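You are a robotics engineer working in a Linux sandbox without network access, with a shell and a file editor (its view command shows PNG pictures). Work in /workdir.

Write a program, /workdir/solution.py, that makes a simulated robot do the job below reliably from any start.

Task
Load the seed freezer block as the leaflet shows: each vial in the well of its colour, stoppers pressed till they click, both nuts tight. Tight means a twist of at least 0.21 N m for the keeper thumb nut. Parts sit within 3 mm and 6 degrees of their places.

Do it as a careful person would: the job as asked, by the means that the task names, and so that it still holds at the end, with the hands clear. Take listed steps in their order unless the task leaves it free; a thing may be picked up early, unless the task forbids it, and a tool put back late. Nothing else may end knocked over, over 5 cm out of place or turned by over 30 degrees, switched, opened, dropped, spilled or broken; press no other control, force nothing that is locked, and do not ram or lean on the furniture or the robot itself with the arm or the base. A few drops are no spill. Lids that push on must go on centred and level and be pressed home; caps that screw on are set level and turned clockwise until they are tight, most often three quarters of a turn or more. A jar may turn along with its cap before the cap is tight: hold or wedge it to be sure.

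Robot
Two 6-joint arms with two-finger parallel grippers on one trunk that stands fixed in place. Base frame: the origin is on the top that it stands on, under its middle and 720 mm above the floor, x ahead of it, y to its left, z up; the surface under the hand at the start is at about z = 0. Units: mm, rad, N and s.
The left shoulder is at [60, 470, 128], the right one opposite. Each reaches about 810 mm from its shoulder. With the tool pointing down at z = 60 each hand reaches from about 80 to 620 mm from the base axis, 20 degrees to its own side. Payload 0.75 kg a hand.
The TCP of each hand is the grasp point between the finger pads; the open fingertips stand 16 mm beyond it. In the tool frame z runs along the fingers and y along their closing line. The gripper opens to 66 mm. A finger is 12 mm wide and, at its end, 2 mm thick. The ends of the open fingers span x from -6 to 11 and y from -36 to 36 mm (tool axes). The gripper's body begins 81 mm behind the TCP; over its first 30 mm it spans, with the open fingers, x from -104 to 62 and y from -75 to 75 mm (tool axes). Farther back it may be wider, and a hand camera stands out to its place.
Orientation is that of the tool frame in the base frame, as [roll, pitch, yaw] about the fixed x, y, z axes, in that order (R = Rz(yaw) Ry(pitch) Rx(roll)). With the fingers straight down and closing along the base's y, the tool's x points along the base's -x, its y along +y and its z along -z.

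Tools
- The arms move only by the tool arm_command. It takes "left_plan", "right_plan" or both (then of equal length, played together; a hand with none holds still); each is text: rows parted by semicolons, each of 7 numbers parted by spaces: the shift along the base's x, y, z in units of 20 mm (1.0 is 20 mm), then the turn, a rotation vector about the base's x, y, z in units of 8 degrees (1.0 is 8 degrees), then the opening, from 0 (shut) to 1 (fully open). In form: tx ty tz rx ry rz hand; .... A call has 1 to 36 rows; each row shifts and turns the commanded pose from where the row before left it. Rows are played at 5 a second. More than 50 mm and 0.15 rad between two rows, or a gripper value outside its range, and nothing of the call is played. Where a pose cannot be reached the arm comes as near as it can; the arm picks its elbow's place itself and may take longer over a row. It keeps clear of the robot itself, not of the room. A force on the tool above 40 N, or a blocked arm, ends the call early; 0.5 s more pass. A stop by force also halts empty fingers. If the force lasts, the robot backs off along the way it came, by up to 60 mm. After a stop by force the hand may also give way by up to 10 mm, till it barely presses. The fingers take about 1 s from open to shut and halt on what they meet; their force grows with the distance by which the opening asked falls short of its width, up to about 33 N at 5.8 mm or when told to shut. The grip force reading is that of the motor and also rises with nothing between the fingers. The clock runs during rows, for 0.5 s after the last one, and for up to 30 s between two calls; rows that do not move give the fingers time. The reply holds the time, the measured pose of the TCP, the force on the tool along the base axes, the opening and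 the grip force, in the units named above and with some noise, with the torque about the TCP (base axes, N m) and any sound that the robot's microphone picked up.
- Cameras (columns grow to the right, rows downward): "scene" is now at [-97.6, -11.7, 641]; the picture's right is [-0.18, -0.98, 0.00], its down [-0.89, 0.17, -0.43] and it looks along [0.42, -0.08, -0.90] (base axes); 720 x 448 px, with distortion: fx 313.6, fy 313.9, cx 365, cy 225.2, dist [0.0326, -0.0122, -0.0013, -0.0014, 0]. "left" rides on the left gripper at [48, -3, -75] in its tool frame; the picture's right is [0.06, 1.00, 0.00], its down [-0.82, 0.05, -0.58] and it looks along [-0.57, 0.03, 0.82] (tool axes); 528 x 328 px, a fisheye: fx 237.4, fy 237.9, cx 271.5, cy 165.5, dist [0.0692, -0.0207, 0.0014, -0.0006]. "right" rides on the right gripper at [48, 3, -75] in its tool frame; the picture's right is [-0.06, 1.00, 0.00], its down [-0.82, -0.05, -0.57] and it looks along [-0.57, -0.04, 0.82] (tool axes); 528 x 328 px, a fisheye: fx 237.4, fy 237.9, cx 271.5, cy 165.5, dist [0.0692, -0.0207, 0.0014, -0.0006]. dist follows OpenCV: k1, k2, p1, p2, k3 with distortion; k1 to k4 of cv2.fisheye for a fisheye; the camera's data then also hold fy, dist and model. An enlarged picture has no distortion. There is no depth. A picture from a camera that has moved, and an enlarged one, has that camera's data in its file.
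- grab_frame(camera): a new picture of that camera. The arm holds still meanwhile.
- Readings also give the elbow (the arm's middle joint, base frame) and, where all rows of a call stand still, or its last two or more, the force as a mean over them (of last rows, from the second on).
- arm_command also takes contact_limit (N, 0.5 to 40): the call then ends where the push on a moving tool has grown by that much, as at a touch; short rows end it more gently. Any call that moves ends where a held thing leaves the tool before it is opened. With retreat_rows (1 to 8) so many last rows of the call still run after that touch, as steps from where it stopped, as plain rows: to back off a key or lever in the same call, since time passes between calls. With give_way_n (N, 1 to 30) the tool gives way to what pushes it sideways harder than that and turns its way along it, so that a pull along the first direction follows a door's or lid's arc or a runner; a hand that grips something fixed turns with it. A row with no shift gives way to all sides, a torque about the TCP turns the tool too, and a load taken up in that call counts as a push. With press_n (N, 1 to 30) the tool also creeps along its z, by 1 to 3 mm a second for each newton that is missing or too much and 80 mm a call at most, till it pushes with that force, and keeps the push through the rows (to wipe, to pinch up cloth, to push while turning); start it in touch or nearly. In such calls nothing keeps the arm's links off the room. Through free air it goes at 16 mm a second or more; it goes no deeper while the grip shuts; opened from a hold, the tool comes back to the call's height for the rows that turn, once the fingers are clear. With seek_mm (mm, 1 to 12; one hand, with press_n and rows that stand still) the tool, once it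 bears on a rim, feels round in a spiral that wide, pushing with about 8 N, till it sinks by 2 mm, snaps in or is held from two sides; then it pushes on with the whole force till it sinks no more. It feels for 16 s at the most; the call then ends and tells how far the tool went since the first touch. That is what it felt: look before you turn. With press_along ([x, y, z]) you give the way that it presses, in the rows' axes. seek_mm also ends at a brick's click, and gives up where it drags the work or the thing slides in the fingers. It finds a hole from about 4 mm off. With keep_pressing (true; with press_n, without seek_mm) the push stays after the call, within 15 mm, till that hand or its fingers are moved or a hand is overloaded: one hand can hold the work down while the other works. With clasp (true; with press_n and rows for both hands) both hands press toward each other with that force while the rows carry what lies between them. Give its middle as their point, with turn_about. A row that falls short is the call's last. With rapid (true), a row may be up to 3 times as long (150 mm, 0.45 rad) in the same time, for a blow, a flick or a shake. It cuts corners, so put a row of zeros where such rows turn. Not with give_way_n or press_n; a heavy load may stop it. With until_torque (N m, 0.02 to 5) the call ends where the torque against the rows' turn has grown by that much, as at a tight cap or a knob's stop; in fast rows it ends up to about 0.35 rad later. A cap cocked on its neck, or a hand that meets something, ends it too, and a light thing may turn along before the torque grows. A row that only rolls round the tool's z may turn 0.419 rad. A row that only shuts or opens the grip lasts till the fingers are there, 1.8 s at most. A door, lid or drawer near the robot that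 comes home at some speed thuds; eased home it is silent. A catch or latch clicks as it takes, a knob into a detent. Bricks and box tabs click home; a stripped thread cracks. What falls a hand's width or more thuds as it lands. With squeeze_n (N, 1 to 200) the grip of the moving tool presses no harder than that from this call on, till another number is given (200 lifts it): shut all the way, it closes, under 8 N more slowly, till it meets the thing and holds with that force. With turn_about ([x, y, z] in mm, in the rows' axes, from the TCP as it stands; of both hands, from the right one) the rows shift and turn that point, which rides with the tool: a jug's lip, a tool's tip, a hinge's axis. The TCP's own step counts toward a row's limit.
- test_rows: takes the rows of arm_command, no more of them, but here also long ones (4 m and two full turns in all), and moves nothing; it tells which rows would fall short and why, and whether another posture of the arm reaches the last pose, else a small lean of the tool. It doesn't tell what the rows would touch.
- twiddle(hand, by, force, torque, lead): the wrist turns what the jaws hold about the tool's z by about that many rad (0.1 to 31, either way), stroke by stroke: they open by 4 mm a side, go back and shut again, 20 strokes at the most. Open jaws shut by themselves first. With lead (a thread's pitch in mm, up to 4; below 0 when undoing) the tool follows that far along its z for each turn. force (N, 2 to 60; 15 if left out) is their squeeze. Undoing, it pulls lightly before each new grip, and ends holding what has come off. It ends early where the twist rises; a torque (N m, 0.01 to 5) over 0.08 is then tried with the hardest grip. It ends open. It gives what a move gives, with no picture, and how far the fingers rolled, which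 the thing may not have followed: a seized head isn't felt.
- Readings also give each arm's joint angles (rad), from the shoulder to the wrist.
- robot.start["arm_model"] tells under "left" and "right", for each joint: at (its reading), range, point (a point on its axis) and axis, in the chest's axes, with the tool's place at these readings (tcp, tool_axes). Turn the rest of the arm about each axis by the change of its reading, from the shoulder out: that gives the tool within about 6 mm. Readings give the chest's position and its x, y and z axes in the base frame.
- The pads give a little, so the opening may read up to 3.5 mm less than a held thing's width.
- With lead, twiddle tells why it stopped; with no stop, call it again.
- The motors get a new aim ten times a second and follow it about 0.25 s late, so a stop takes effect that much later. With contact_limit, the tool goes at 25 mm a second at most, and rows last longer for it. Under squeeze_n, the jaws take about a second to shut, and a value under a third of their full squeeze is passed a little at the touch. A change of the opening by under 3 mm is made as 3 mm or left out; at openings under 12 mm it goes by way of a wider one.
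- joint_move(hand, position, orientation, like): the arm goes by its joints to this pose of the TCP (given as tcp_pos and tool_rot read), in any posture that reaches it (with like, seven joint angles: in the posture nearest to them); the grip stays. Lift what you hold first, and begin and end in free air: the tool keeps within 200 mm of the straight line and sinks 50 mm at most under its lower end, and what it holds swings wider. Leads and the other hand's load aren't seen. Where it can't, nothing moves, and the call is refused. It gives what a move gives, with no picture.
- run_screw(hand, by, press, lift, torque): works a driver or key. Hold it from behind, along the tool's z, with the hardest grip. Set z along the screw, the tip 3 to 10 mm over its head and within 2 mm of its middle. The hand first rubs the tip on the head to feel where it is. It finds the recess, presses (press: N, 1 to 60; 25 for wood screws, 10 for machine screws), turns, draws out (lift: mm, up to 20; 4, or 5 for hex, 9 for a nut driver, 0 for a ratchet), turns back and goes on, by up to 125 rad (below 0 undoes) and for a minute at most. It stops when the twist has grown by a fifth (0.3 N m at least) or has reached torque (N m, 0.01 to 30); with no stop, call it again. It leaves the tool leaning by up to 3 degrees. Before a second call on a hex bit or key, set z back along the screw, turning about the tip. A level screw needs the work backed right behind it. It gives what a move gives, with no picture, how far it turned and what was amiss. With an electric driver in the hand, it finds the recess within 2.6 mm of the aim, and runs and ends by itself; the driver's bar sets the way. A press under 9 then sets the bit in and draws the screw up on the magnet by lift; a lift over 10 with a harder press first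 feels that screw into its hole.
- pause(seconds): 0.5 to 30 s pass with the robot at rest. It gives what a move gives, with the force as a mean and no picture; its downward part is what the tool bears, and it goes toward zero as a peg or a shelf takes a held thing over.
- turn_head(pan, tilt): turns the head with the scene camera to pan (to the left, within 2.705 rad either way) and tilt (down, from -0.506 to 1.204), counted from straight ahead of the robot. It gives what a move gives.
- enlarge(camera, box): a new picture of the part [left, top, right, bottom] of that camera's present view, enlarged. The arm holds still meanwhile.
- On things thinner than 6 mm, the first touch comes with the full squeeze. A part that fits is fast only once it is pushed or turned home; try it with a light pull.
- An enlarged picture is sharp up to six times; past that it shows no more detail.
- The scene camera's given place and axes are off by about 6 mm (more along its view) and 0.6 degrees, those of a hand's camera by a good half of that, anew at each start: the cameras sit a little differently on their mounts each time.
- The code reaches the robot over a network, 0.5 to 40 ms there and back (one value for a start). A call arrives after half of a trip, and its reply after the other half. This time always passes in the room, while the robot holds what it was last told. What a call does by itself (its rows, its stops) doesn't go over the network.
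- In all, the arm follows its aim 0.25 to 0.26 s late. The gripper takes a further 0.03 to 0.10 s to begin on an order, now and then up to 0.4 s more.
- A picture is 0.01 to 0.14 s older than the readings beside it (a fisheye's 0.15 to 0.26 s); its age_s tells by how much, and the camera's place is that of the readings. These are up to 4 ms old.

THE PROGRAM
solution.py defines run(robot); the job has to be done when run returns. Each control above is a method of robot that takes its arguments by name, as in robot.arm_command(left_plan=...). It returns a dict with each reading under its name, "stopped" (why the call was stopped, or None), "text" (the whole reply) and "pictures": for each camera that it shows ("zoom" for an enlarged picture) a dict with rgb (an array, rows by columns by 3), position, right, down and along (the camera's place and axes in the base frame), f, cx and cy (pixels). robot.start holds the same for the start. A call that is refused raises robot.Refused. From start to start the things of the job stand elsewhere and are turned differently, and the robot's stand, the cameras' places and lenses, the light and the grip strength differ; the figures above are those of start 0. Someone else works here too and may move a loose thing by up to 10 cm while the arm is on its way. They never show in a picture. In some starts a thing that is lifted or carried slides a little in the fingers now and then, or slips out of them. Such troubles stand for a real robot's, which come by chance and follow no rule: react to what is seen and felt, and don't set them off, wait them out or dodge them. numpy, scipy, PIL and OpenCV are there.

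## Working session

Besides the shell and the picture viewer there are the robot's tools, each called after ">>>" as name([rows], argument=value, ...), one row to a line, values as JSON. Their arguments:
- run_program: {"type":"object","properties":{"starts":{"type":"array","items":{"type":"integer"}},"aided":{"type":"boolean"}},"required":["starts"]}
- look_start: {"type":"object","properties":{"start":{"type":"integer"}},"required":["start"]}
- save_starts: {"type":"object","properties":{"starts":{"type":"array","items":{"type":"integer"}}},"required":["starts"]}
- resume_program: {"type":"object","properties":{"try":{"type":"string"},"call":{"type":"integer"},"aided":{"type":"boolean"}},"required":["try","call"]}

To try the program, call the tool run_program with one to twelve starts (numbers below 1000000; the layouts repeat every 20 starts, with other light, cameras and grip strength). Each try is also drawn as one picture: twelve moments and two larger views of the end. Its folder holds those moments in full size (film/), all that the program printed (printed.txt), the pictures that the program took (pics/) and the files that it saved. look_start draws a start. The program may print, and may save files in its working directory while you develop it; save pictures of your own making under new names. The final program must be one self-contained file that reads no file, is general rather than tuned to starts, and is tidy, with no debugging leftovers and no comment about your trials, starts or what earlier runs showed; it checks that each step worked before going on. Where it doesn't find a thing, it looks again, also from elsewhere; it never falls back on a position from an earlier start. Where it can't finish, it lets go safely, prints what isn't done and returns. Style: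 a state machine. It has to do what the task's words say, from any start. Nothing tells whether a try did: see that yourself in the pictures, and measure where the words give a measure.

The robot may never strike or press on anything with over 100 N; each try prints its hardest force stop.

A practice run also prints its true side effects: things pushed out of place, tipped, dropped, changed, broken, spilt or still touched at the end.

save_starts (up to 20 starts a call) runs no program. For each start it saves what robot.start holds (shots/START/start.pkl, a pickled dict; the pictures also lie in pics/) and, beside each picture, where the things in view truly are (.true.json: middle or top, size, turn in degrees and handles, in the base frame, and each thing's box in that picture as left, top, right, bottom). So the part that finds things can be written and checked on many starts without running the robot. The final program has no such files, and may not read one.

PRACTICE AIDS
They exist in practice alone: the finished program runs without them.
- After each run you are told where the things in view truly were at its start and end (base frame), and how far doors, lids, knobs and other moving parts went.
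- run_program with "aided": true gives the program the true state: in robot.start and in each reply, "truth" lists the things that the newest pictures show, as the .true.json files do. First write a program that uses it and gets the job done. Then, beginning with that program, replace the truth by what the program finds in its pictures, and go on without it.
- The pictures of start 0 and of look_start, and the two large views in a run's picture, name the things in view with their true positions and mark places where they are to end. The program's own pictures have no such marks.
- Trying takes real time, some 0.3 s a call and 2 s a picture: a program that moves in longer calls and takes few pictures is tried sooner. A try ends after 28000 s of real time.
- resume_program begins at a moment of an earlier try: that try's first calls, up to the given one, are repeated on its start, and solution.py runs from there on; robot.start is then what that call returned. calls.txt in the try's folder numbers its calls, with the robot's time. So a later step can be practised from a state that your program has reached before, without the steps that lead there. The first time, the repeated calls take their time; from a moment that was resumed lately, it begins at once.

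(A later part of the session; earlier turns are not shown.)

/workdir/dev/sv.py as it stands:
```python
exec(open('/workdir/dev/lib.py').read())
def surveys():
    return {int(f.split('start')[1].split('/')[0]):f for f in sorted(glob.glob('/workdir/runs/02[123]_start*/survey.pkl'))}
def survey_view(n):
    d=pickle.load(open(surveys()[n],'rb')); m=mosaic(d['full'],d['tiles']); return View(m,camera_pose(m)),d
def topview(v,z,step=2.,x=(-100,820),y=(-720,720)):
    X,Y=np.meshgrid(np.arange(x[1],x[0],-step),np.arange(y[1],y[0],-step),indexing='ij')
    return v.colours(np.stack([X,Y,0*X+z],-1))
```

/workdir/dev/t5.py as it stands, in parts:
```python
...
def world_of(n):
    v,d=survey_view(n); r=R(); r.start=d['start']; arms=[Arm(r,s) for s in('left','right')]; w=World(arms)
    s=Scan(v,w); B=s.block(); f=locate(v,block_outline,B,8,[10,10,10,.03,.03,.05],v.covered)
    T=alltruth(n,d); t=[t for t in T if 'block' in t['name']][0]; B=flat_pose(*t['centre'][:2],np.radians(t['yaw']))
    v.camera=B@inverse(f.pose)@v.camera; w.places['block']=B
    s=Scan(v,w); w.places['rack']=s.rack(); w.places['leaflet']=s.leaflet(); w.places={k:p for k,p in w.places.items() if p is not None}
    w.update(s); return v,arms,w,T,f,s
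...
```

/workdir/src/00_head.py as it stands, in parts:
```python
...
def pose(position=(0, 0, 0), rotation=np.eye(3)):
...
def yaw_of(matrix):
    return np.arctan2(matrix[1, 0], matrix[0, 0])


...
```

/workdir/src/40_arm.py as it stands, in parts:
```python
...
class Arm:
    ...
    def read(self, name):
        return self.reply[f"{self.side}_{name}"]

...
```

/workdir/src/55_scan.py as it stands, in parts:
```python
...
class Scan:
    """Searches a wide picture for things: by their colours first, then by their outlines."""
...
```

```bash
cd /workdir && cat > dev/t7.py <<'EOF'
exec(open('/workdir/dev/t5.py').read().split("if __name__")[0])
_fit=Scan.fit; _bp=best_placing; _pk=peaks
def fit(s,kind,where,reach):
    f=_fit(s,kind,where,reach)
    if kind in('vial','cartridge','plate'): print('   ',kind,where[:2,3],'->',f.pose[:2,3],'%.2f'%f.share,f.count)
    return f
def best_placing(p,y):
    r=_bp(p,y); print('   placing %.2f'%r[0],r[1][:2,3],round(np.degrees(yaw_of(r[1])))); return r
Scan.fit=fit
for n in [int(a) for a in sys.argv[1:]]: print(n); world_of(n)
EOF
python3 dev/t7.py 1 30 6
```

```text
1
   placing 0.56 [297.  39.] -78
   placing 0.92 [255. 282.] 88
   placing 0.80 [528.  57.] -6
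    vial [144. 159.] -> [143.45 161.39] 0.85 100
    vial [ 723. -222.] -> [ 726.98 -227.51] 0.43 50
    vial [ 726. -597.] -> [ 721.96 -589.57] 0.32 38
    vial [729. 330.] -> [730.   323.59] 0.32 38
    vial [267. 486.] -> [267.24 488.36] 0.96 113
    vial [ 66. 309.] -> [ 67.38 310.5 ] 0.90 105
    vial [465. 237.] -> [468.56 238.87] 0.97 113
    vial [384. 327.] -> [386.32 329.71] 0.98 115
    vial [432. 141.] -> [434.96 141.24] 0.87 102
    cartridge [429.  66.] -> [429.93  65.76] 0.99 132
    cartridge [ 402. -162.] -> [ 406.66 -162.47] 0.15 20
    cartridge [477.  72.] -> [470.71  69.96] 0.39 52
    cartridge [ 402. -144.] -> [ 400.94 -139.97] 0.24 32
    cartridge [528. 210.] -> [530.83 206.36] 0.23 30
    cartridge [ 399. -183.] -> [ 401.57 -191.25] 0.17 22
    cartridge [ 402. -126.] -> [ 400.42 -126.16] 0.26 35
    cartridge [ 681. -633.] -> [ 684.49 -628.12] 0.41 54
   placing 0.99 [ 747. -285.] 102
    plate [ 747. -285.] -> [ 758.65 -285.65] 0.30 88
    plate [ 747. -285.] -> [ 758.18 -284.9 ] 0.37 110
    plate [ 747. -285.] -> [ 758.51 -284.01] 0.35 105
    plate [ 747. -285.] -> [ 760.49 -285.33] 0.32 94
    plate [ 747. -285.] -> [ 757.89 -289.41] 0.31 93
    plate [ 747. -285.] -> [ 737.56 -279.93] 0.32 96
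    plate [ 747. -285.] -> [ 736.11 -287.88] 0.29 85
    plate [ 747. -285.] -> [ 748.23 -294.04] 0.29 87
    plate [ 747. -285.] -> [ 745.75 -295.23] 0.29 86
    plate [ 747. -285.] -> [ 744.23 -289.28] 0.28 84
30
   placing 0.58 [405. -33.] 93
   placing 0.92 [255. 183.] 88
   placing 0.94 [528. -84.] 0
    vial [414. 273.] -> [414.8 273.4] 0.95 111
    vial [723. 195.] -> [725.88 198.98] 0.25 30
    vial [723. 213.] -> [726.11 207.45] 0.26 31
    vial [723. 231.] -> [727.03 239.37] 0.37 43
    vial [105.  12.] -> [106.49  12.43] 0.91 105
    vial [ 90. 270.] -> [ 91.55 269.97] 0.91 106
    vial [ 57. 147.] -> [ 57.32 147.45] 0.86 101
    vial [402. 135.] -> [402.64 135.06] 0.92 108
    vial [201. -96.] -> [200.79 -95.85] 0.81 94
    cartridge [ 399. -351.] -> [ 397.54 -341.5 ] 0.22 29
    cartridge [ 411. -453.] -> [ 410.14 -446.96] 0.26 35
    cartridge [ 402. -375.] -> [ 401.06 -371.05] 0.26 34
    cartridge [ 411. -471.] -> [ 413.63 -475.97] 0.23 30
    cartridge [ 411. -435.] -> [ 409.85 -443.58] 0.21 28
    cartridge [ 405. -399.] -> [ 405.24 -405.22] 0.29 38
    cartridge [666. 141.] -> [673.21 141.11] 0.18 24
    cartridge [690. 144.] -> [686.2  142.22] 0.19 25
   placing 0.99 [ 744. -387.] 102
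    plate [ 744. -387.] -> [ 754.95 -389.07] 0.27 79
    plate [ 744. -387.] -> [ 755.81 -387.93] 0.35 105
    plate [ 744. -387.] -> [ 755.8  -387.99] 0.33 97
    plate [ 744. -387.] -> [ 757.07 -385.62] 0.27 81
    plate [ 744. -387.] -> [ 753.27 -381.1 ] 0.23 69
    plate [ 744. -387.] -> [ 741.19 -379.71] 0.27 79
    plate [ 744. -387.] -> [ 737.82 -380.51] 0.32 94
    plate [ 744. -387.] -> [ 745.29 -396.22] 0.29 85
    plate [ 744. -387.] -> [ 740.06 -381.  ] 0.31 92
    plate [ 744. -387.] -> [ 747.72 -395.82] 0.27 81
6
   placing 0.62 [387. -42.] -90
   placing 0.89 [351. 231.] 88
   placing 0.89 [606.  30.] 5
    vial [483.  42.] -> [486.07  44.44] 0.95 111
    vial [549. -66.] -> [551.67 -65.19] 0.96 112
    vial [507. 309.] -> [507.44 310.22] 0.95 111
    vial [258. 384.] -> [259.2  386.47] 0.98 116
    vial [210. 255.] -> [210.19 255.  ] 0.93 109
    vial [471. 201.] -> [474.15 200.26] 0.97 114
    vial [282. -69.] -> [285.55 -71.04] 0.92 90
    cartridge [ 372. -354.] -> [ 366.94 -355.51] 0.14 19
    cartridge [ 414. -462.] -> [ 410.18 -453.46] 0.17 23
    cartridge [585.  30.] -> [581.31  31.3 ] 0.35 47
    cartridge [567.  30.] -> [569.78  31.27] 0.42 56
    cartridge [756. 273.] -> [752.23 268.64] 0.23 30
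    cartridge [774. 276.] -> [783.19 279.52] 0.20 27
    cartridge [717. 264.] -> [713.99 259.93] 0.22 29
    cartridge [738. 270.] -> [747.32 269.45] 0.22 29
   placing 0.81 [-60. 294.] 90
    plate [-60. 294.] -> [-60.81 298.91] 0.15 28
    plate [-60. 294.] -> [-66.42 303.27] 0.14 27
    plate [-60. 294.] -> [-56.91 301.12] 0.18 40
    plate [-60. 294.] -> [-61.76 287.74] 0.19 42
    plate [-60. 294.] -> [-61.54 287.72] 0.23 50
    plate [-60. 294.] -> [-60.31 301.76] 0.32 69
    plate [-60. 294.] -> [-62.13 300.89] 0.20 44
    plate [-60. 294.] -> [-61.47 301.23] 0.15 36
    plate [-60. 294.] -> [-62.64 303.24] 0.14 32
    plate [-60. 294.] -> [-69.43 301.53] 0.15 33
```

```bash
cd /workdir && cat build.sh && wc -l src/* dev/*.py && cat src/00_head.py src/10_kin.py
```

```text
#!/bin/bash
# usage: build.sh [experiment.py [checkpoint.pkl]]
cd /workdir; cat src/*.py > solution.py
if [ -n "$1" ]; then cat dev/hooks.py "$1" >> solution.py; fi
if [ -n "$2" ]; then python3 -c "
import zlib,base64,sys
print('_STATE=%r'%base64.b64encode(zlib.compress(open('$2','rb').read())).decode())" >> solution.py; fi
python3 -m py_compile solution.py
   149 src/00_head.py
    72 src/10_kin.py
    86 src/20_view.py
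    18 src/25_head.py
   206 src/30_edges.py
   164 src/40_arm.py
    85 src/45_calib.py
   111 src/50_world.py
   201 src/55_scan.py
    22 dev/an1.py
    15 dev/an2.py
    33 dev/an3.py
    33 dev/an3b.py
    18 dev/an4.py
     8 dev/an5.py
     7 dev/an6.py
    41 dev/base0.py
    27 dev/cam0.py
    25 dev/e1.py
    25 dev/e10.py
     8 dev/e11.py
    11 dev/e2.py
    21 dev/e3.py
    30 dev/e4.py
    42 dev/e5.py
    16 dev/e6.py
    33 dev/e7.py
    32 dev/e8.py
    17 dev/e9.py
    75 dev/hooks.py
    10 dev/kin0.py
    16 dev/lib.py
    54 dev/ring0.py
    10 dev/s1.py
    15 dev/show.py
     8 dev/sv.py
     7 dev/t1.py
    33 dev/t2.py
    21 dev/t3.py
     7 dev/t4.py
    34 dev/t5.py
    17 dev/t6.py
    10 dev/t7.py
  1873 total
"""Loads the seed freezer block in the order of its leaflet.

The scene camera finds the things. Each arm calibrates itself on the coloured
rings of the block, and its hand camera then guides every grasp and every fit.
A state machine (class Job) moves one part at a time and checks it in place.

Units are mm, rad, N and s. A pose is a 4 x 4 matrix in the base frame.
"""
from dataclasses import dataclass, field

import cv2
import numpy as np
from scipy import ndimage
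from scipy.spatial.transform import Rotation

# ---------------------------------------------------------------- the parts

BLOCK_HALF = np.array([127.0, 58.0])
BLOCK_TOP = 30.0
WELL_FLOOR = 10.0
RING_RADIUS = 19.5
# In the order of the leaflet; the white well takes the cartridge.
WELLS = {"purple": (-69, 24), "orange": (-23, 24), "pink": (23, 24), "white": (69, 24),
         "red": (-69, -24), "blue": (-23, -24), "yellow": (23, -24), "green": (69, -24)}
STUDS = ((-112.0, 0.0), (112.0, 0.0))
STUD_SHOULDER = 84.5
STUD_TOP = 99.5
VIAL_HEIGHT = 62.0
LABEL_SPAN = (18.0, 54.0)
PLATE_HALF = np.array([127.0, 39.0])
PLATE_THICKNESS = 5.0
HANDLE_HALF = np.array([35.0, 7.0])
RACK_HALF = np.array([87.0, 50.0])
RACK_TOP = 20.0
RACK_FLOOR = 6.0
LEAFLET_HALF = np.array([212.0, 155.0])
LEAFLET_LEAN = 0.28

# Round parts as stacks of cylinders: (radius, lower end, upper end).
SHAPES = {"vial": ((12.0, 0.0, VIAL_HEIGHT),),
          "cartridge": ((12.0, 0.0, 72.5),),
          "stopper": ((8.7, 0.0, 9.0), (12.8, 9.0, 19.0)),
          "nut": ((8.0, 0.0, 5.0), (14.0, 5.0, 15.0))}
HEIGHTS = {"plate": 23.0, **{kind: shape[-1][2] for kind, shape in SHAPES.items()}}

# Colours as the logarithms of red and of blue against green, in a light that gives the table this colour.
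TABLE_COLOUR = np.array([76.0, 100.0, 90.0])
GREY = np.array([0.03, -0.06])
TINTS = {"purple": (0.34, 0.46), "orange": (0.61, -0.9), "pink": (0.47, 0.06), "red": (1.06, -0.18),
         "blue": (-0.35, 0.38), "yellow": (0.21, -1.3), "green": (-0.37, -0.65)}
WOOD = (0.24, -0.5)

UP = np.array([0.0, 0.0, 1.0])


class Trouble(Exception):
    """A step went wrong in a way that a fresh look and a new attempt may mend."""


# ---------------------------------------------------------------- geometry

def turn(vector):
    """Rotation matrices from rotation vectors."""
    return Rotation.from_rotvec(vector).as_matrix()


def turn_vector(matrix):
    return Rotation.from_matrix(matrix).as_rotvec()


def about(axis, angle):
    """Rotation matrices about the x (0), y (1) or z (2) axis, for any array of angles."""
    angle = np.asarray(angle, float)
    i, j = (axis + 1) % 3, (axis + 2) % 3
    matrix = np.zeros(angle.shape + (3, 3))
    matrix[..., axis, axis] = 1
    matrix[..., i, i] = matrix[..., j, j] = np.cos(angle)
    matrix[..., j, i] = np.sin(angle)
    matrix[..., i, j] = -np.sin(angle)
    return matrix


def pose(position=(0, 0, 0), rotation=np.eye(3)):
    position, rotation = np.asarray(position, float), np.asarray(rotation, float)
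    matrix = np.zeros(np.broadcast_shapes(position.shape[:-1], rotation.shape[:-2]) + (4, 4))
    matrix[..., :3, :3] = rotation
    matrix[..., :3, 3] = position
    matrix[..., 3, 3] = 1
    return matrix


def flat_pose(x, y, yaw=0.0, z=0.0):
    return pose((x, y, z), about(2, yaw))


def small_pose(six):
    """The pose of a shift followed by a rotation vector."""
    return pose(six[..., :3], turn(six[..., 3:]))


def pose_vector(matrix):
    return np.concatenate([matrix[..., :3, 3], turn_vector(matrix[..., :3, :3])], -1)


def inverse(matrix):
    return np.linalg.inv(matrix)


def carry(matrix, points):
    """Points of a body in the frame that its pose is given in."""
    return np.asarray(points, float) @ np.swapaxes(matrix[..., :3, :3], -1, -2) + (
        matrix[..., None, :3, 3] if matrix.ndim > 2 else matrix[:3, 3])


def shifted(matrix, shift):
    return pose(matrix[..., :3, 3] + shift, matrix[..., :3, :3])


def unit(vectors):
    return vectors / (np.linalg.norm(vectors, axis=-1, keepdims=True) + 1e-12)


def wrap(angle):
    return (angle + np.pi) % (2 * np.pi) - np.pi


def yaw_of(matrix):
    return np.arctan2(matrix[1, 0], matrix[0, 0])


def lean_of(matrix):
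    """The angle between a body's axis and the vertical."""
    return np.arccos(np.clip(matrix[2, 2], -1, 1))


def tool_rotation(yaw, tilt):
    """Fingers down, then tilted about their closing line to point along the heading yaw."""
    return about(2, yaw) @ about(1, np.pi - np.asarray(tilt, float))


def line(start, end, step=10.0):
    """Poses along the straight way from one pose (left out) to another."""
    shift = end[:3, 3] - start[:3, 3]
    spin = turn_vector(end[:3, :3] @ start[:3, :3].T)
    count = max(1, int(np.ceil(max(np.linalg.norm(shift), 200 * np.linalg.norm(spin)) / step)))
    share = np.arange(1, count + 1)[:, None] / count
    return pose(start[:3, 3] + share * shift, turn(share * spin) @ start[:3, :3])


# ---------------------------------------------------------------- kinematics

class Kinematics:
    """An arm with the joints waist, shoulder, elbow, forearm roll, wrist pitch and wrist roll.

    The shoulder's angle counts from the vertical, and the elbow's from the stretched arm.
    """

    LOWEST = np.array([-2.2, -1.55, 0.45, -1.4, 0.3, -2.85])
    HIGHEST = np.array([2.2, 1.36, 2.8, 1.4, 2.12, 2.85])

    def __init__(self, model, chest):
        points = np.array(model["point"], float)
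        self.shoulder = points[1] + [0, 0, chest[2]]
        self.upper = np.linalg.norm(points[3] - points[1])
        self.fore = np.linalg.norm(points[5] - points[3])
        self.hand = np.linalg.norm(np.array(model["tcp"]) - points[5])

    def links(self, q):
        """The places of the elbow and the wrist, and the pose of the tool."""
        a, b, c, d, e, f = np.moveaxis(np.asarray(q, float), -1, 0)
        waist = about(2, a)
        forearm = waist @ about(1, b + c)
        elbow = self.shoulder + self.upper * (waist @ about(1, b))[..., 2]
        wrist = elbow + self.fore * forearm[..., 2]
        tool = forearm @ about(2, d) @ about(1, e) @ about(2, f)
        return elbow, wrist, pose(wrist + self.hand * tool[..., 2], tool)

    def tool(self, q):
        return self.links(q)[2]

    def joints(self, tool):
        """Joint angles for tool poses; a pose too far away gives a stretched elbow."""
        rotation = tool[..., :3, :3]
        x, y, z = np.moveaxis(tool[..., :3, 3] - self.hand * rotation[..., 2] - self.shoulder, -1, 0)
        a, out = np.arctan2(y, x), np.hypot(x, y)
        bend = (out ** 2 + z ** 2 - self.upper ** 2 - self.fore ** 2) / (2 * self.upper * self.fore)
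        c = np.arccos(np.clip(bend, -1, 1))
        b = np.arctan2(out, z) - np.arctan2(self.fore * np.sin(c), self.upper + self.fore * np.cos(c))
        rest = np.swapaxes(about(2, a) @ about(1, b + c), -1, -2) @ rotation
        return np.stack([a, b, c, np.arctan2(rest[..., 1, 2], rest[..., 0, 2]),
                         np.arccos(np.clip(rest[..., 2, 2], -1, 1)),
                         np.arctan2(rest[..., 2, 1], -rest[..., 2, 0])], -1)

    def slack(self, q):
        """How far the joints are from the ends of their working range."""
        return np.minimum(q - self.LOWEST, self.HIGHEST - q).min(-1)

    def axes(self, q):
        """The direction of each joint's axis and a point on it."""
        q = np.asarray(q, float)
        elbow, wrist, tool = self.links(q)
        waist = about(2, q[..., 0])
        forearm = waist @ about(1, q[..., 1] + q[..., 2])
        shoulder = np.broadcast_to(self.shoulder, wrist.shape)
        directions = [waist[..., 2], waist[..., 1], waist[..., 1], forearm[..., 2],
                      (forearm @ about(2, q[..., 3]))[..., 1], tool[..., :3, 2]]
        return np.stack(directions, -2), np.stack([shoulder, shoulder, elbow, wrist, wrist, wrist], -2)

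    def torques(self, q, point, force):
        """The joint torques (N m) of a force at a point of the tool."""
        directions, points = self.axes(q)
        return (np.cross(point[..., None, :] - points, force) * directions).sum(-1) / 1000

    def weight_torques(self, q):
        elbow, wrist, tool = self.links(q)
        hand = tool[..., :3, 3] + tool[..., :3, :3] @ np.array([-15.0, 0.0, -110.0])
        return (self.torques(q, hand, -9 * UP)
                + self.torques(q, (elbow + wrist) / 2, -9 * UP) * [0, 1, 1, 0, 0, 0]
                + self.torques(q, (elbow + self.shoulder) / 2, -8 * UP) * [0, 1, 0, 0, 0, 0])
```

```bash
cd /workdir && cat src/20_view.py src/25_head.py src/30_edges.py
```

```text
# ---------------------------------------------------------------- pictures

def camera_pose(picture):
    axes = np.column_stack([picture["right"], picture["down"], picture["along"]])
    u, _, v = np.linalg.svd(axes)
    return pose(picture["position"], u @ v)


def lens_pixels(picture, local):
    """Where points, given in a camera's axes, lie in its whole (not enlarged) picture."""
    x, y, z = np.moveaxis(np.asarray(local, float), -1, 0)
    k, side = picture["dist"], np.hypot(x, y) + 1e-9
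    if picture["model"] == "fisheye":
        angle = np.arctan2(side, z)
        scale = angle * (1 + k[0] * angle ** 2 + k[1] * angle ** 4) / side
    else:
        slope = np.minimum(side / np.maximum(z, 1e-3), 1.6)
        scale = slope * (1 + k[0] * slope ** 2 + k[1] * slope ** 4) / side
    return np.stack([picture["cx"] + picture["f"] * scale * x, picture["cy"] + picture["fy"] * scale * y], -1)


def box_around(picture, local, margin=4):
    """The part of a camera's picture that holds some points, for an enlargement."""
    pixels = lens_pixels(picture, local)
    size = np.array(picture["rgb"].shape[1::-1])
    low = np.clip(pixels.min(0) - margin, 0, size - 60)
    high = np.clip(pixels.max(0) + margin, low + 60, size)
    return [int(v) for v in (*low, *high)]


def sample(image, pixels):
    shape = pixels.shape[:-1]
    if not pixels.size:
        return np.zeros(shape + image.shape[2:], image.dtype)
    grid = pixels.reshape(-1, shape[-1], 2).astype(np.float32)
    values = cv2.remap(image, grid[..., 0], grid[..., 1], cv2.INTER_LINEAR, borderMode=cv2.BORDER_REPLICATE)
    return values.reshape(shape + image.shape[2:])


def chroma(rgb):
    """Colour without brightness: the logarithms of red and of blue against green."""
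    logs = np.log(np.asarray(rgb, np.float32) + 8)
    return np.stack([logs[..., 0] - logs[..., 1], logs[..., 2] - logs[..., 1]], -1)


class View:
    """An enlarged picture, which has no distortion, and the pose of its camera."""

    def __init__(self, picture, camera):
        self.rgb = cv2.GaussianBlur(picture["rgb"].astype(np.float32), (0, 0), 0.8)
        self.f, self.centre = picture["f"], np.array([picture["cx"], picture["cy"]]) - 0.5
        self.size = np.array(self.rgb.shape[1::-1])
        self.camera = camera
        self.covered = np.zeros(self.rgb.shape[:2], np.uint8)

    @property
    def eye(self):
        return self.camera[:3, 3]

    def local(self, points):
        return (np.asarray(points, float) - self.eye) @ self.camera[:3, :3]

    def pixels(self, points):
        local = self.local(points)
        return self.centre + self.f * local[..., :2] / np.maximum(local[..., 2:], 1.0)

    def inside(self, pixels, margin=3):
        return ((pixels > margin) & (pixels < self.size - 1 - margin)).all(-1)

    def colours(self, points):
        return sample(self.rgb, self.pixels(points))

    def outline(self, hulls, grow=0):
        """A mask of convex bodies, each given by points of its hull."""
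        mask = np.zeros_like(self.covered)
        for hull in hulls:
            if (self.local(hull)[:, 2] > 3).all():
                pixels = np.clip(self.pixels(hull), -20000, 20000)
                cv2.fillConvexPoly(mask, cv2.convexHull(pixels.round().astype(np.int32)), 1)
        return cv2.dilate(mask, np.ones((2 * grow + 1,) * 2, np.uint8)) if grow else mask

    def shows(self, pixels, covered):
        column, row = np.moveaxis(np.clip(pixels.round(), 0, self.size - 1).astype(int), -1, 0)
        return self.inside(pixels) & (covered[row, column] == 0)




def mosaic(whole, tiles):
    """One picture from enlarged parts of a whole one, each brought to the exposure of the whole."""
    f = min(tile["f"] for tile in tiles)
    low = f * np.min([-np.array([tile["cx"], tile["cy"]]) / tile["f"] for tile in tiles], 0)
    high = f * np.max([(np.array(tile["rgb"].shape[1::-1]) - [tile["cx"], tile["cy"]]) / tile["f"] for tile in tiles], 0)
    width, height = (high - low).astype(int)
    rgb = np.zeros((height, width, 3), np.float32)
    for tile in tiles:
        centre, scale = np.array([tile["cx"], tile["cy"]]), f / tile["f"]
        rows, columns = np.mgrid[:tile["rgb"].shape[0]:6, :tile["rgb"].shape[1]:6]
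        rays = np.stack([columns - centre[0], rows - centre[1], np.full(rows.shape, tile["f"])], -1)
        ratios = (sample(whole["rgb"], lens_pixels(whole, rays)) + 1.0) / (tile["rgb"][rows, columns] + 1.0)
        placing = np.column_stack([scale * np.eye(2), scale * (0.5 - centre) - low - 0.5])
        cv2.warpAffine((tile["rgb"] * np.median(ratios, (0, 1))).astype(np.float32), placing, (width, height), rgb,
                       borderMode=cv2.BORDER_TRANSPARENT)
    return dict(tiles[0], rgb=rgb, f=f, cx=-low[0], cy=-low[1])
# ---------------------------------------------------------------- fitting outlines to pictures
#
# An outline is an array of edge points, one a row: place (3), direction along the edge (3)
# and the colour step to expect across it (3, all zero where any step will do). The step is
# counted from the right of the edge's direction to its left, as the camera sees it.

def edges(points, tangents, step=(0, 0, 0)):
    points = np.asarray(points, float)
    return np.hstack([points, np.broadcast_to(tangents, points.shape), np.broadcast_to(step, points.shape)])


def circle_points(radius, z, count=48, centre=(0, 0)):
    angles = np.linspace(0, 2 * np.pi, count, endpoint=False)
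    return np.column_stack([centre[0] + radius * np.cos(angles), centre[1] + radius * np.sin(angles),
                            np.full(count, float(z))])


def circle_edges(radius, z, count=48, centre=(0, 0), step=(0, 0, 0)):
    """A level circle; the step leads from its outside to its inside."""
    return edges(circle_points(radius, z, count, centre), np.cross(UP, circle_points(1, 0, count)), step)


def straight_edges(start, end, count, step=(0, 0, 0)):
    start, end = np.asarray(start, float), np.asarray(end, float)
    return edges(start + np.linspace(0.06, 0.94, count)[:, None] * (end - start), unit(end - start), step)


def near_arc(radius, z, eye, step=(0, 0, 0), count=64):
    """The part of a cylinder's girth that faces the eye."""
    arc = circle_edges(radius, z, count, step=step)
    return arc[arc[:, :2] @ eye[:2] > radius * (radius + 0.12 * np.linalg.norm(eye[:2]))]


def flanks(radius, low, high, eye, count, step=(0, 0, 0)):
    """The two sides of a cylinder as the eye sees them; the step leads into the cylinder."""
    spread = np.arccos(min(1.0, radius / (np.linalg.norm(eye[:2]) + 1e-9)))
    bearing = np.arctan2(eye[1], eye[0])
    right, left = (radius * np.array([np.cos(bearing + s), np.sin(bearing + s)]) for s in (spread, -spread))
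    return np.vstack([straight_edges([*right, low], [*right, high], count, step),
                      straight_edges([*left, high], [*left, low], count, step)])


def colour_step(name):
    """The direction in which the colour changes from something grey to a printed colour."""
    if name not in TINTS:
        return np.zeros(3)
    colour = np.exp([TINTS[name][0], 0, TINTS[name][1]])
    return unit(colour - colour.mean())


def block_outline(eye):
    rings = [circle_edges(RING_RADIUS, BLOCK_TOP, 48, centre, colour_step(name)) for name, centre in WELLS.items()]
    return np.vstack(rings)


def vial_outline(eye):
    low, high = LABEL_SPAN
    return np.vstack([near_arc(12.1, low, eye), circle_edges(12.1, high, 48), flanks(12.1, low, high, eye, 20)])


def cartridge_outline(eye):
    top = HEIGHTS["cartridge"]
    return np.vstack([near_arc(12, 0.5, eye), circle_edges(12, top - 1, 48), flanks(12, 2, top - 2, eye, 28)])


def stopper_outline(eye):
    radius, low, high = SHAPES["stopper"][1]
    return np.vstack([circle_edges(radius, high - 0.4, 80), near_arc(radius, low, eye, count=80),
                      flanks(radius, low, high - 1, eye, 5)])


def nut_outline(eye):
    radius, low, high = SHAPES["nut"][1]
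    return np.vstack([circle_edges(radius - 0.2, high, 72), near_arc(radius, low, eye, count=72),
                      circle_edges(3.5, high, 28, step=-unit(np.ones(3))), flanks(radius, low, high, eye, 5)])


def box_corners(half, z):
    return np.array([[half[0], half[1], z], [-half[0], half[1], z], [-half[0], -half[1], z], [half[0], -half[1], z]])


def box_hull(half, low, high):
    return np.vstack([box_corners(half, low), box_corners(half, high)])


def box_outline(half, low, high, eye, spacing, step=(0, 0, 0)):
    """The silhouette's level edges of a box seen from above; the step leads into the box."""
    top, parts = box_corners(half, high), []
    for start, end in zip(top, np.roll(top, -1, 0)):
        faces_eye = np.cross(end - start, UP) @ (eye - start) > 0
        drop = (high - low) * faces_eye * UP
        parts.append(straight_edges(start - drop, end - drop, int(np.linalg.norm(end - start) / spacing) + 2, step))
    return np.vstack(parts)


def plate_outline(eye):
    darker = -unit(np.ones(3))
    handle = box_outline(HANDLE_HALF, PLATE_THICKNESS, HEIGHTS["plate"], eye, 2.0, darker)
    holes = [circle_edges(3.75, PLATE_THICKNESS, 16, centre) for centre in STUDS]
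    return np.vstack([box_outline(PLATE_HALF, PLATE_THICKNESS, PLATE_THICKNESS, eye, 4.0), handle, *holes])


OUTLINES = {"vial": vial_outline, "cartridge": cartridge_outline, "stopper": stopper_outline,
            "nut": nut_outline, "plate": plate_outline}


@dataclass
class Fit:
    """The pose of a body as a picture shows it."""
    pose: np.ndarray
    information: np.ndarray     # of a small pose in the body's axes, from the picture alone
    share: float                # of the edge points in sight, those that were found
    count: int


def outline_in_view(view, outline, where):
    """An outline's points at a pose: the rows, their pixels and the normals (to the left) there."""
    rows = outline(carry(inverse(where), view.eye))
    pixels = view.pixels(carry(where, rows[:, :3]))
    along = unit(view.pixels(carry(where, rows[:, :3] + 0.1 * rows[:, 3:6])) - pixels)
    return rows, pixels, np.column_stack([along[:, 1], -along[:, 0]])


def step_strength(before, after, expected):
    """How strongly the colour changes, against the brightness, and in the expected way if given."""
    change = (after - before) / (0.5 * (before + after).mean(-1, keepdims=True) + 25)
    signed = (change * expected).sum(-1)
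    return np.where(np.abs(expected).sum(-1) > 0, 1.3 * signed, np.linalg.norm(change, axis=-1))


def search_outline(view, outline, where, shifts, covered, blur):
    """The best of some shifts (base axes) of a body, by the edges under its outline."""
    rows, pixels, normals = outline_in_view(view, outline, where)
    keep = slice(None, None, max(1, len(rows) // 120))
    rows, normals = rows[keep], normals[keep]
    pixels = view.pixels(carry(where, rows[:, :3]) + shifts[:, None])
    image = cv2.GaussianBlur(view.rgb, (0, 0), max(0.5, 0.6 * blur))
    gap = max(1.5, blur) * normals
    strength = step_strength(sample(image, pixels - gap), sample(image, pixels + gap), rows[:, 6:])
    shown = view.shows(pixels, covered)
    scores = (np.clip(strength, -0.05, 0.3) * shown).sum(1) / (shown.sum(1) + 0.15 * len(rows))
    return shifted(where, shifts[scores.argmax()])


def find_edges(view, pixels, normals, expected, reach):
    """For each edge point, how far along its normal the picture has an edge, and how clear it is."""
    offsets = np.arange(-np.ceil(reach) - 2, np.ceil(reach) + 2.1, 0.5)
    spots = pixels[:, None] + offsets[:, None] * normals[:, None]
    along = 1.2 * normals[:, None, ::-1] * [1, -1]
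    profile = sum(sample(view.rgb, spots + k * along) for k in (-1, 0, 1)) / 3
    level = profile.mean(-1, keepdims=True).mean(1, keepdims=True) + 25
    change = (profile[:, 4:] - profile[:, :-4]) / level
    strength = np.where(np.abs(expected).sum(-1)[:, None] > 0, 1.3 * (change * expected[:, None]).sum(-1),
                        np.linalg.norm(change, axis=-1))
    offsets = offsets[2:-2]
    peak = (strength[:, 1:-1] >= strength[:, :-2]) & (strength[:, 1:-1] > strength[:, 2:])
    merit = np.sqrt(np.maximum(strength[:, 1:-1], 0)) * peak * np.exp(-0.5 * (offsets[1:-1] / reach) ** 2)
    best, every = merit.argmax(1) + 1, np.arange(len(pixels))
    left, top, right = (strength[every, best + k] for k in (-1, 0, 1))
    finer = np.clip(0.5 * (left - right) / np.minimum(left - 2 * top + right, -1e-6), -0.5, 0.5)
    return offsets[best] + 0.5 * finer, top * peak[every, best - 1]


def fit_outline(view, outline, where, spread, covered, reach, faintest=0.035):
    """Refines a body's pose. The spread is its uncertainty beforehand (shift and turn, body axes)."""
    prior, first = np.diag(1 / np.asarray(spread, float) ** 2), where
    fit = Fit(where, np.zeros((6, 6)), 0.0, 0)
    for span in np.maximum(reach * np.array([1, 0.7, 0.45, 0.3, 0.2, 0, 0]), 1.5):
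        rows, pixels, normals = outline_in_view(view, outline, where)
        shown = view.shows(pixels, covered)
        if shown.sum() < 12:
            return Fit(where, np.zeros((6, 6)), 0.0, 0)
        rows, pixels, normals = rows[shown], pixels[shown], normals[shown]
        offsets, strength = find_edges(view, pixels, normals, rows[:, 6:], span)
        nudges = small_pose(np.diag([0.1, 0.1, 0.1, 1e-3, 1e-3, 1e-3]))
        moved = view.pixels(carry(where @ nudges, rows[:, :3])) - pixels
        slopes = (moved * normals).sum(-1).T / [0.1, 0.1, 0.1, 1e-3, 1e-3, 1e-3]
        noise = max(0.5, 0.3 * span)
        away, change = pose_vector(inverse(first) @ where), np.zeros(6)
        for _ in range(5):
            misses = offsets - slopes @ change
            weights = (strength > faintest) / (1 + (misses / noise) ** 2) / (2.5 * noise) ** 2
            information = slopes.T @ (weights[:, None] * slopes)
            change = np.linalg.solve(information + prior, slopes.T @ (weights * offsets) - prior @ away)
        where = where @ small_pose(change)
        scale = view.f / np.linalg.norm(where[:3, 3] - view.eye)
        found = (strength > faintest) & (np.abs(misses) < max(1.0, 0.35 * scale))
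        fit = Fit(where, information, found.mean(), int(found.sum()))
    return fit


def shift_grid(reach, step, axes):
    """A round grid of shifts in the plane of two directions."""
    ticks = np.arange(-np.floor(reach / step), np.floor(reach / step) + 1) * step
    grid = np.stack(np.meshgrid(ticks, ticks), -1).reshape(-1, 2)
    return grid[np.linalg.norm(grid, axis=1) <= reach] @ np.asarray(axes, float)


def locate(view, outline, where, reach, spread, covered, axes=np.eye(3)[:2]):
    """Finds a body up to reach from where it is expected, and fits it there."""
    scale = view.f / np.linalg.norm(where[:3, 3] - view.eye)
    step = max(0.7, reach / 14)
    where = search_outline(view, outline, where, shift_grid(reach, step, axes), covered, 0.8 * step * scale)
    return fit_outline(view, outline, where, spread, covered, max(3.0, 1.6 * step * scale))
```

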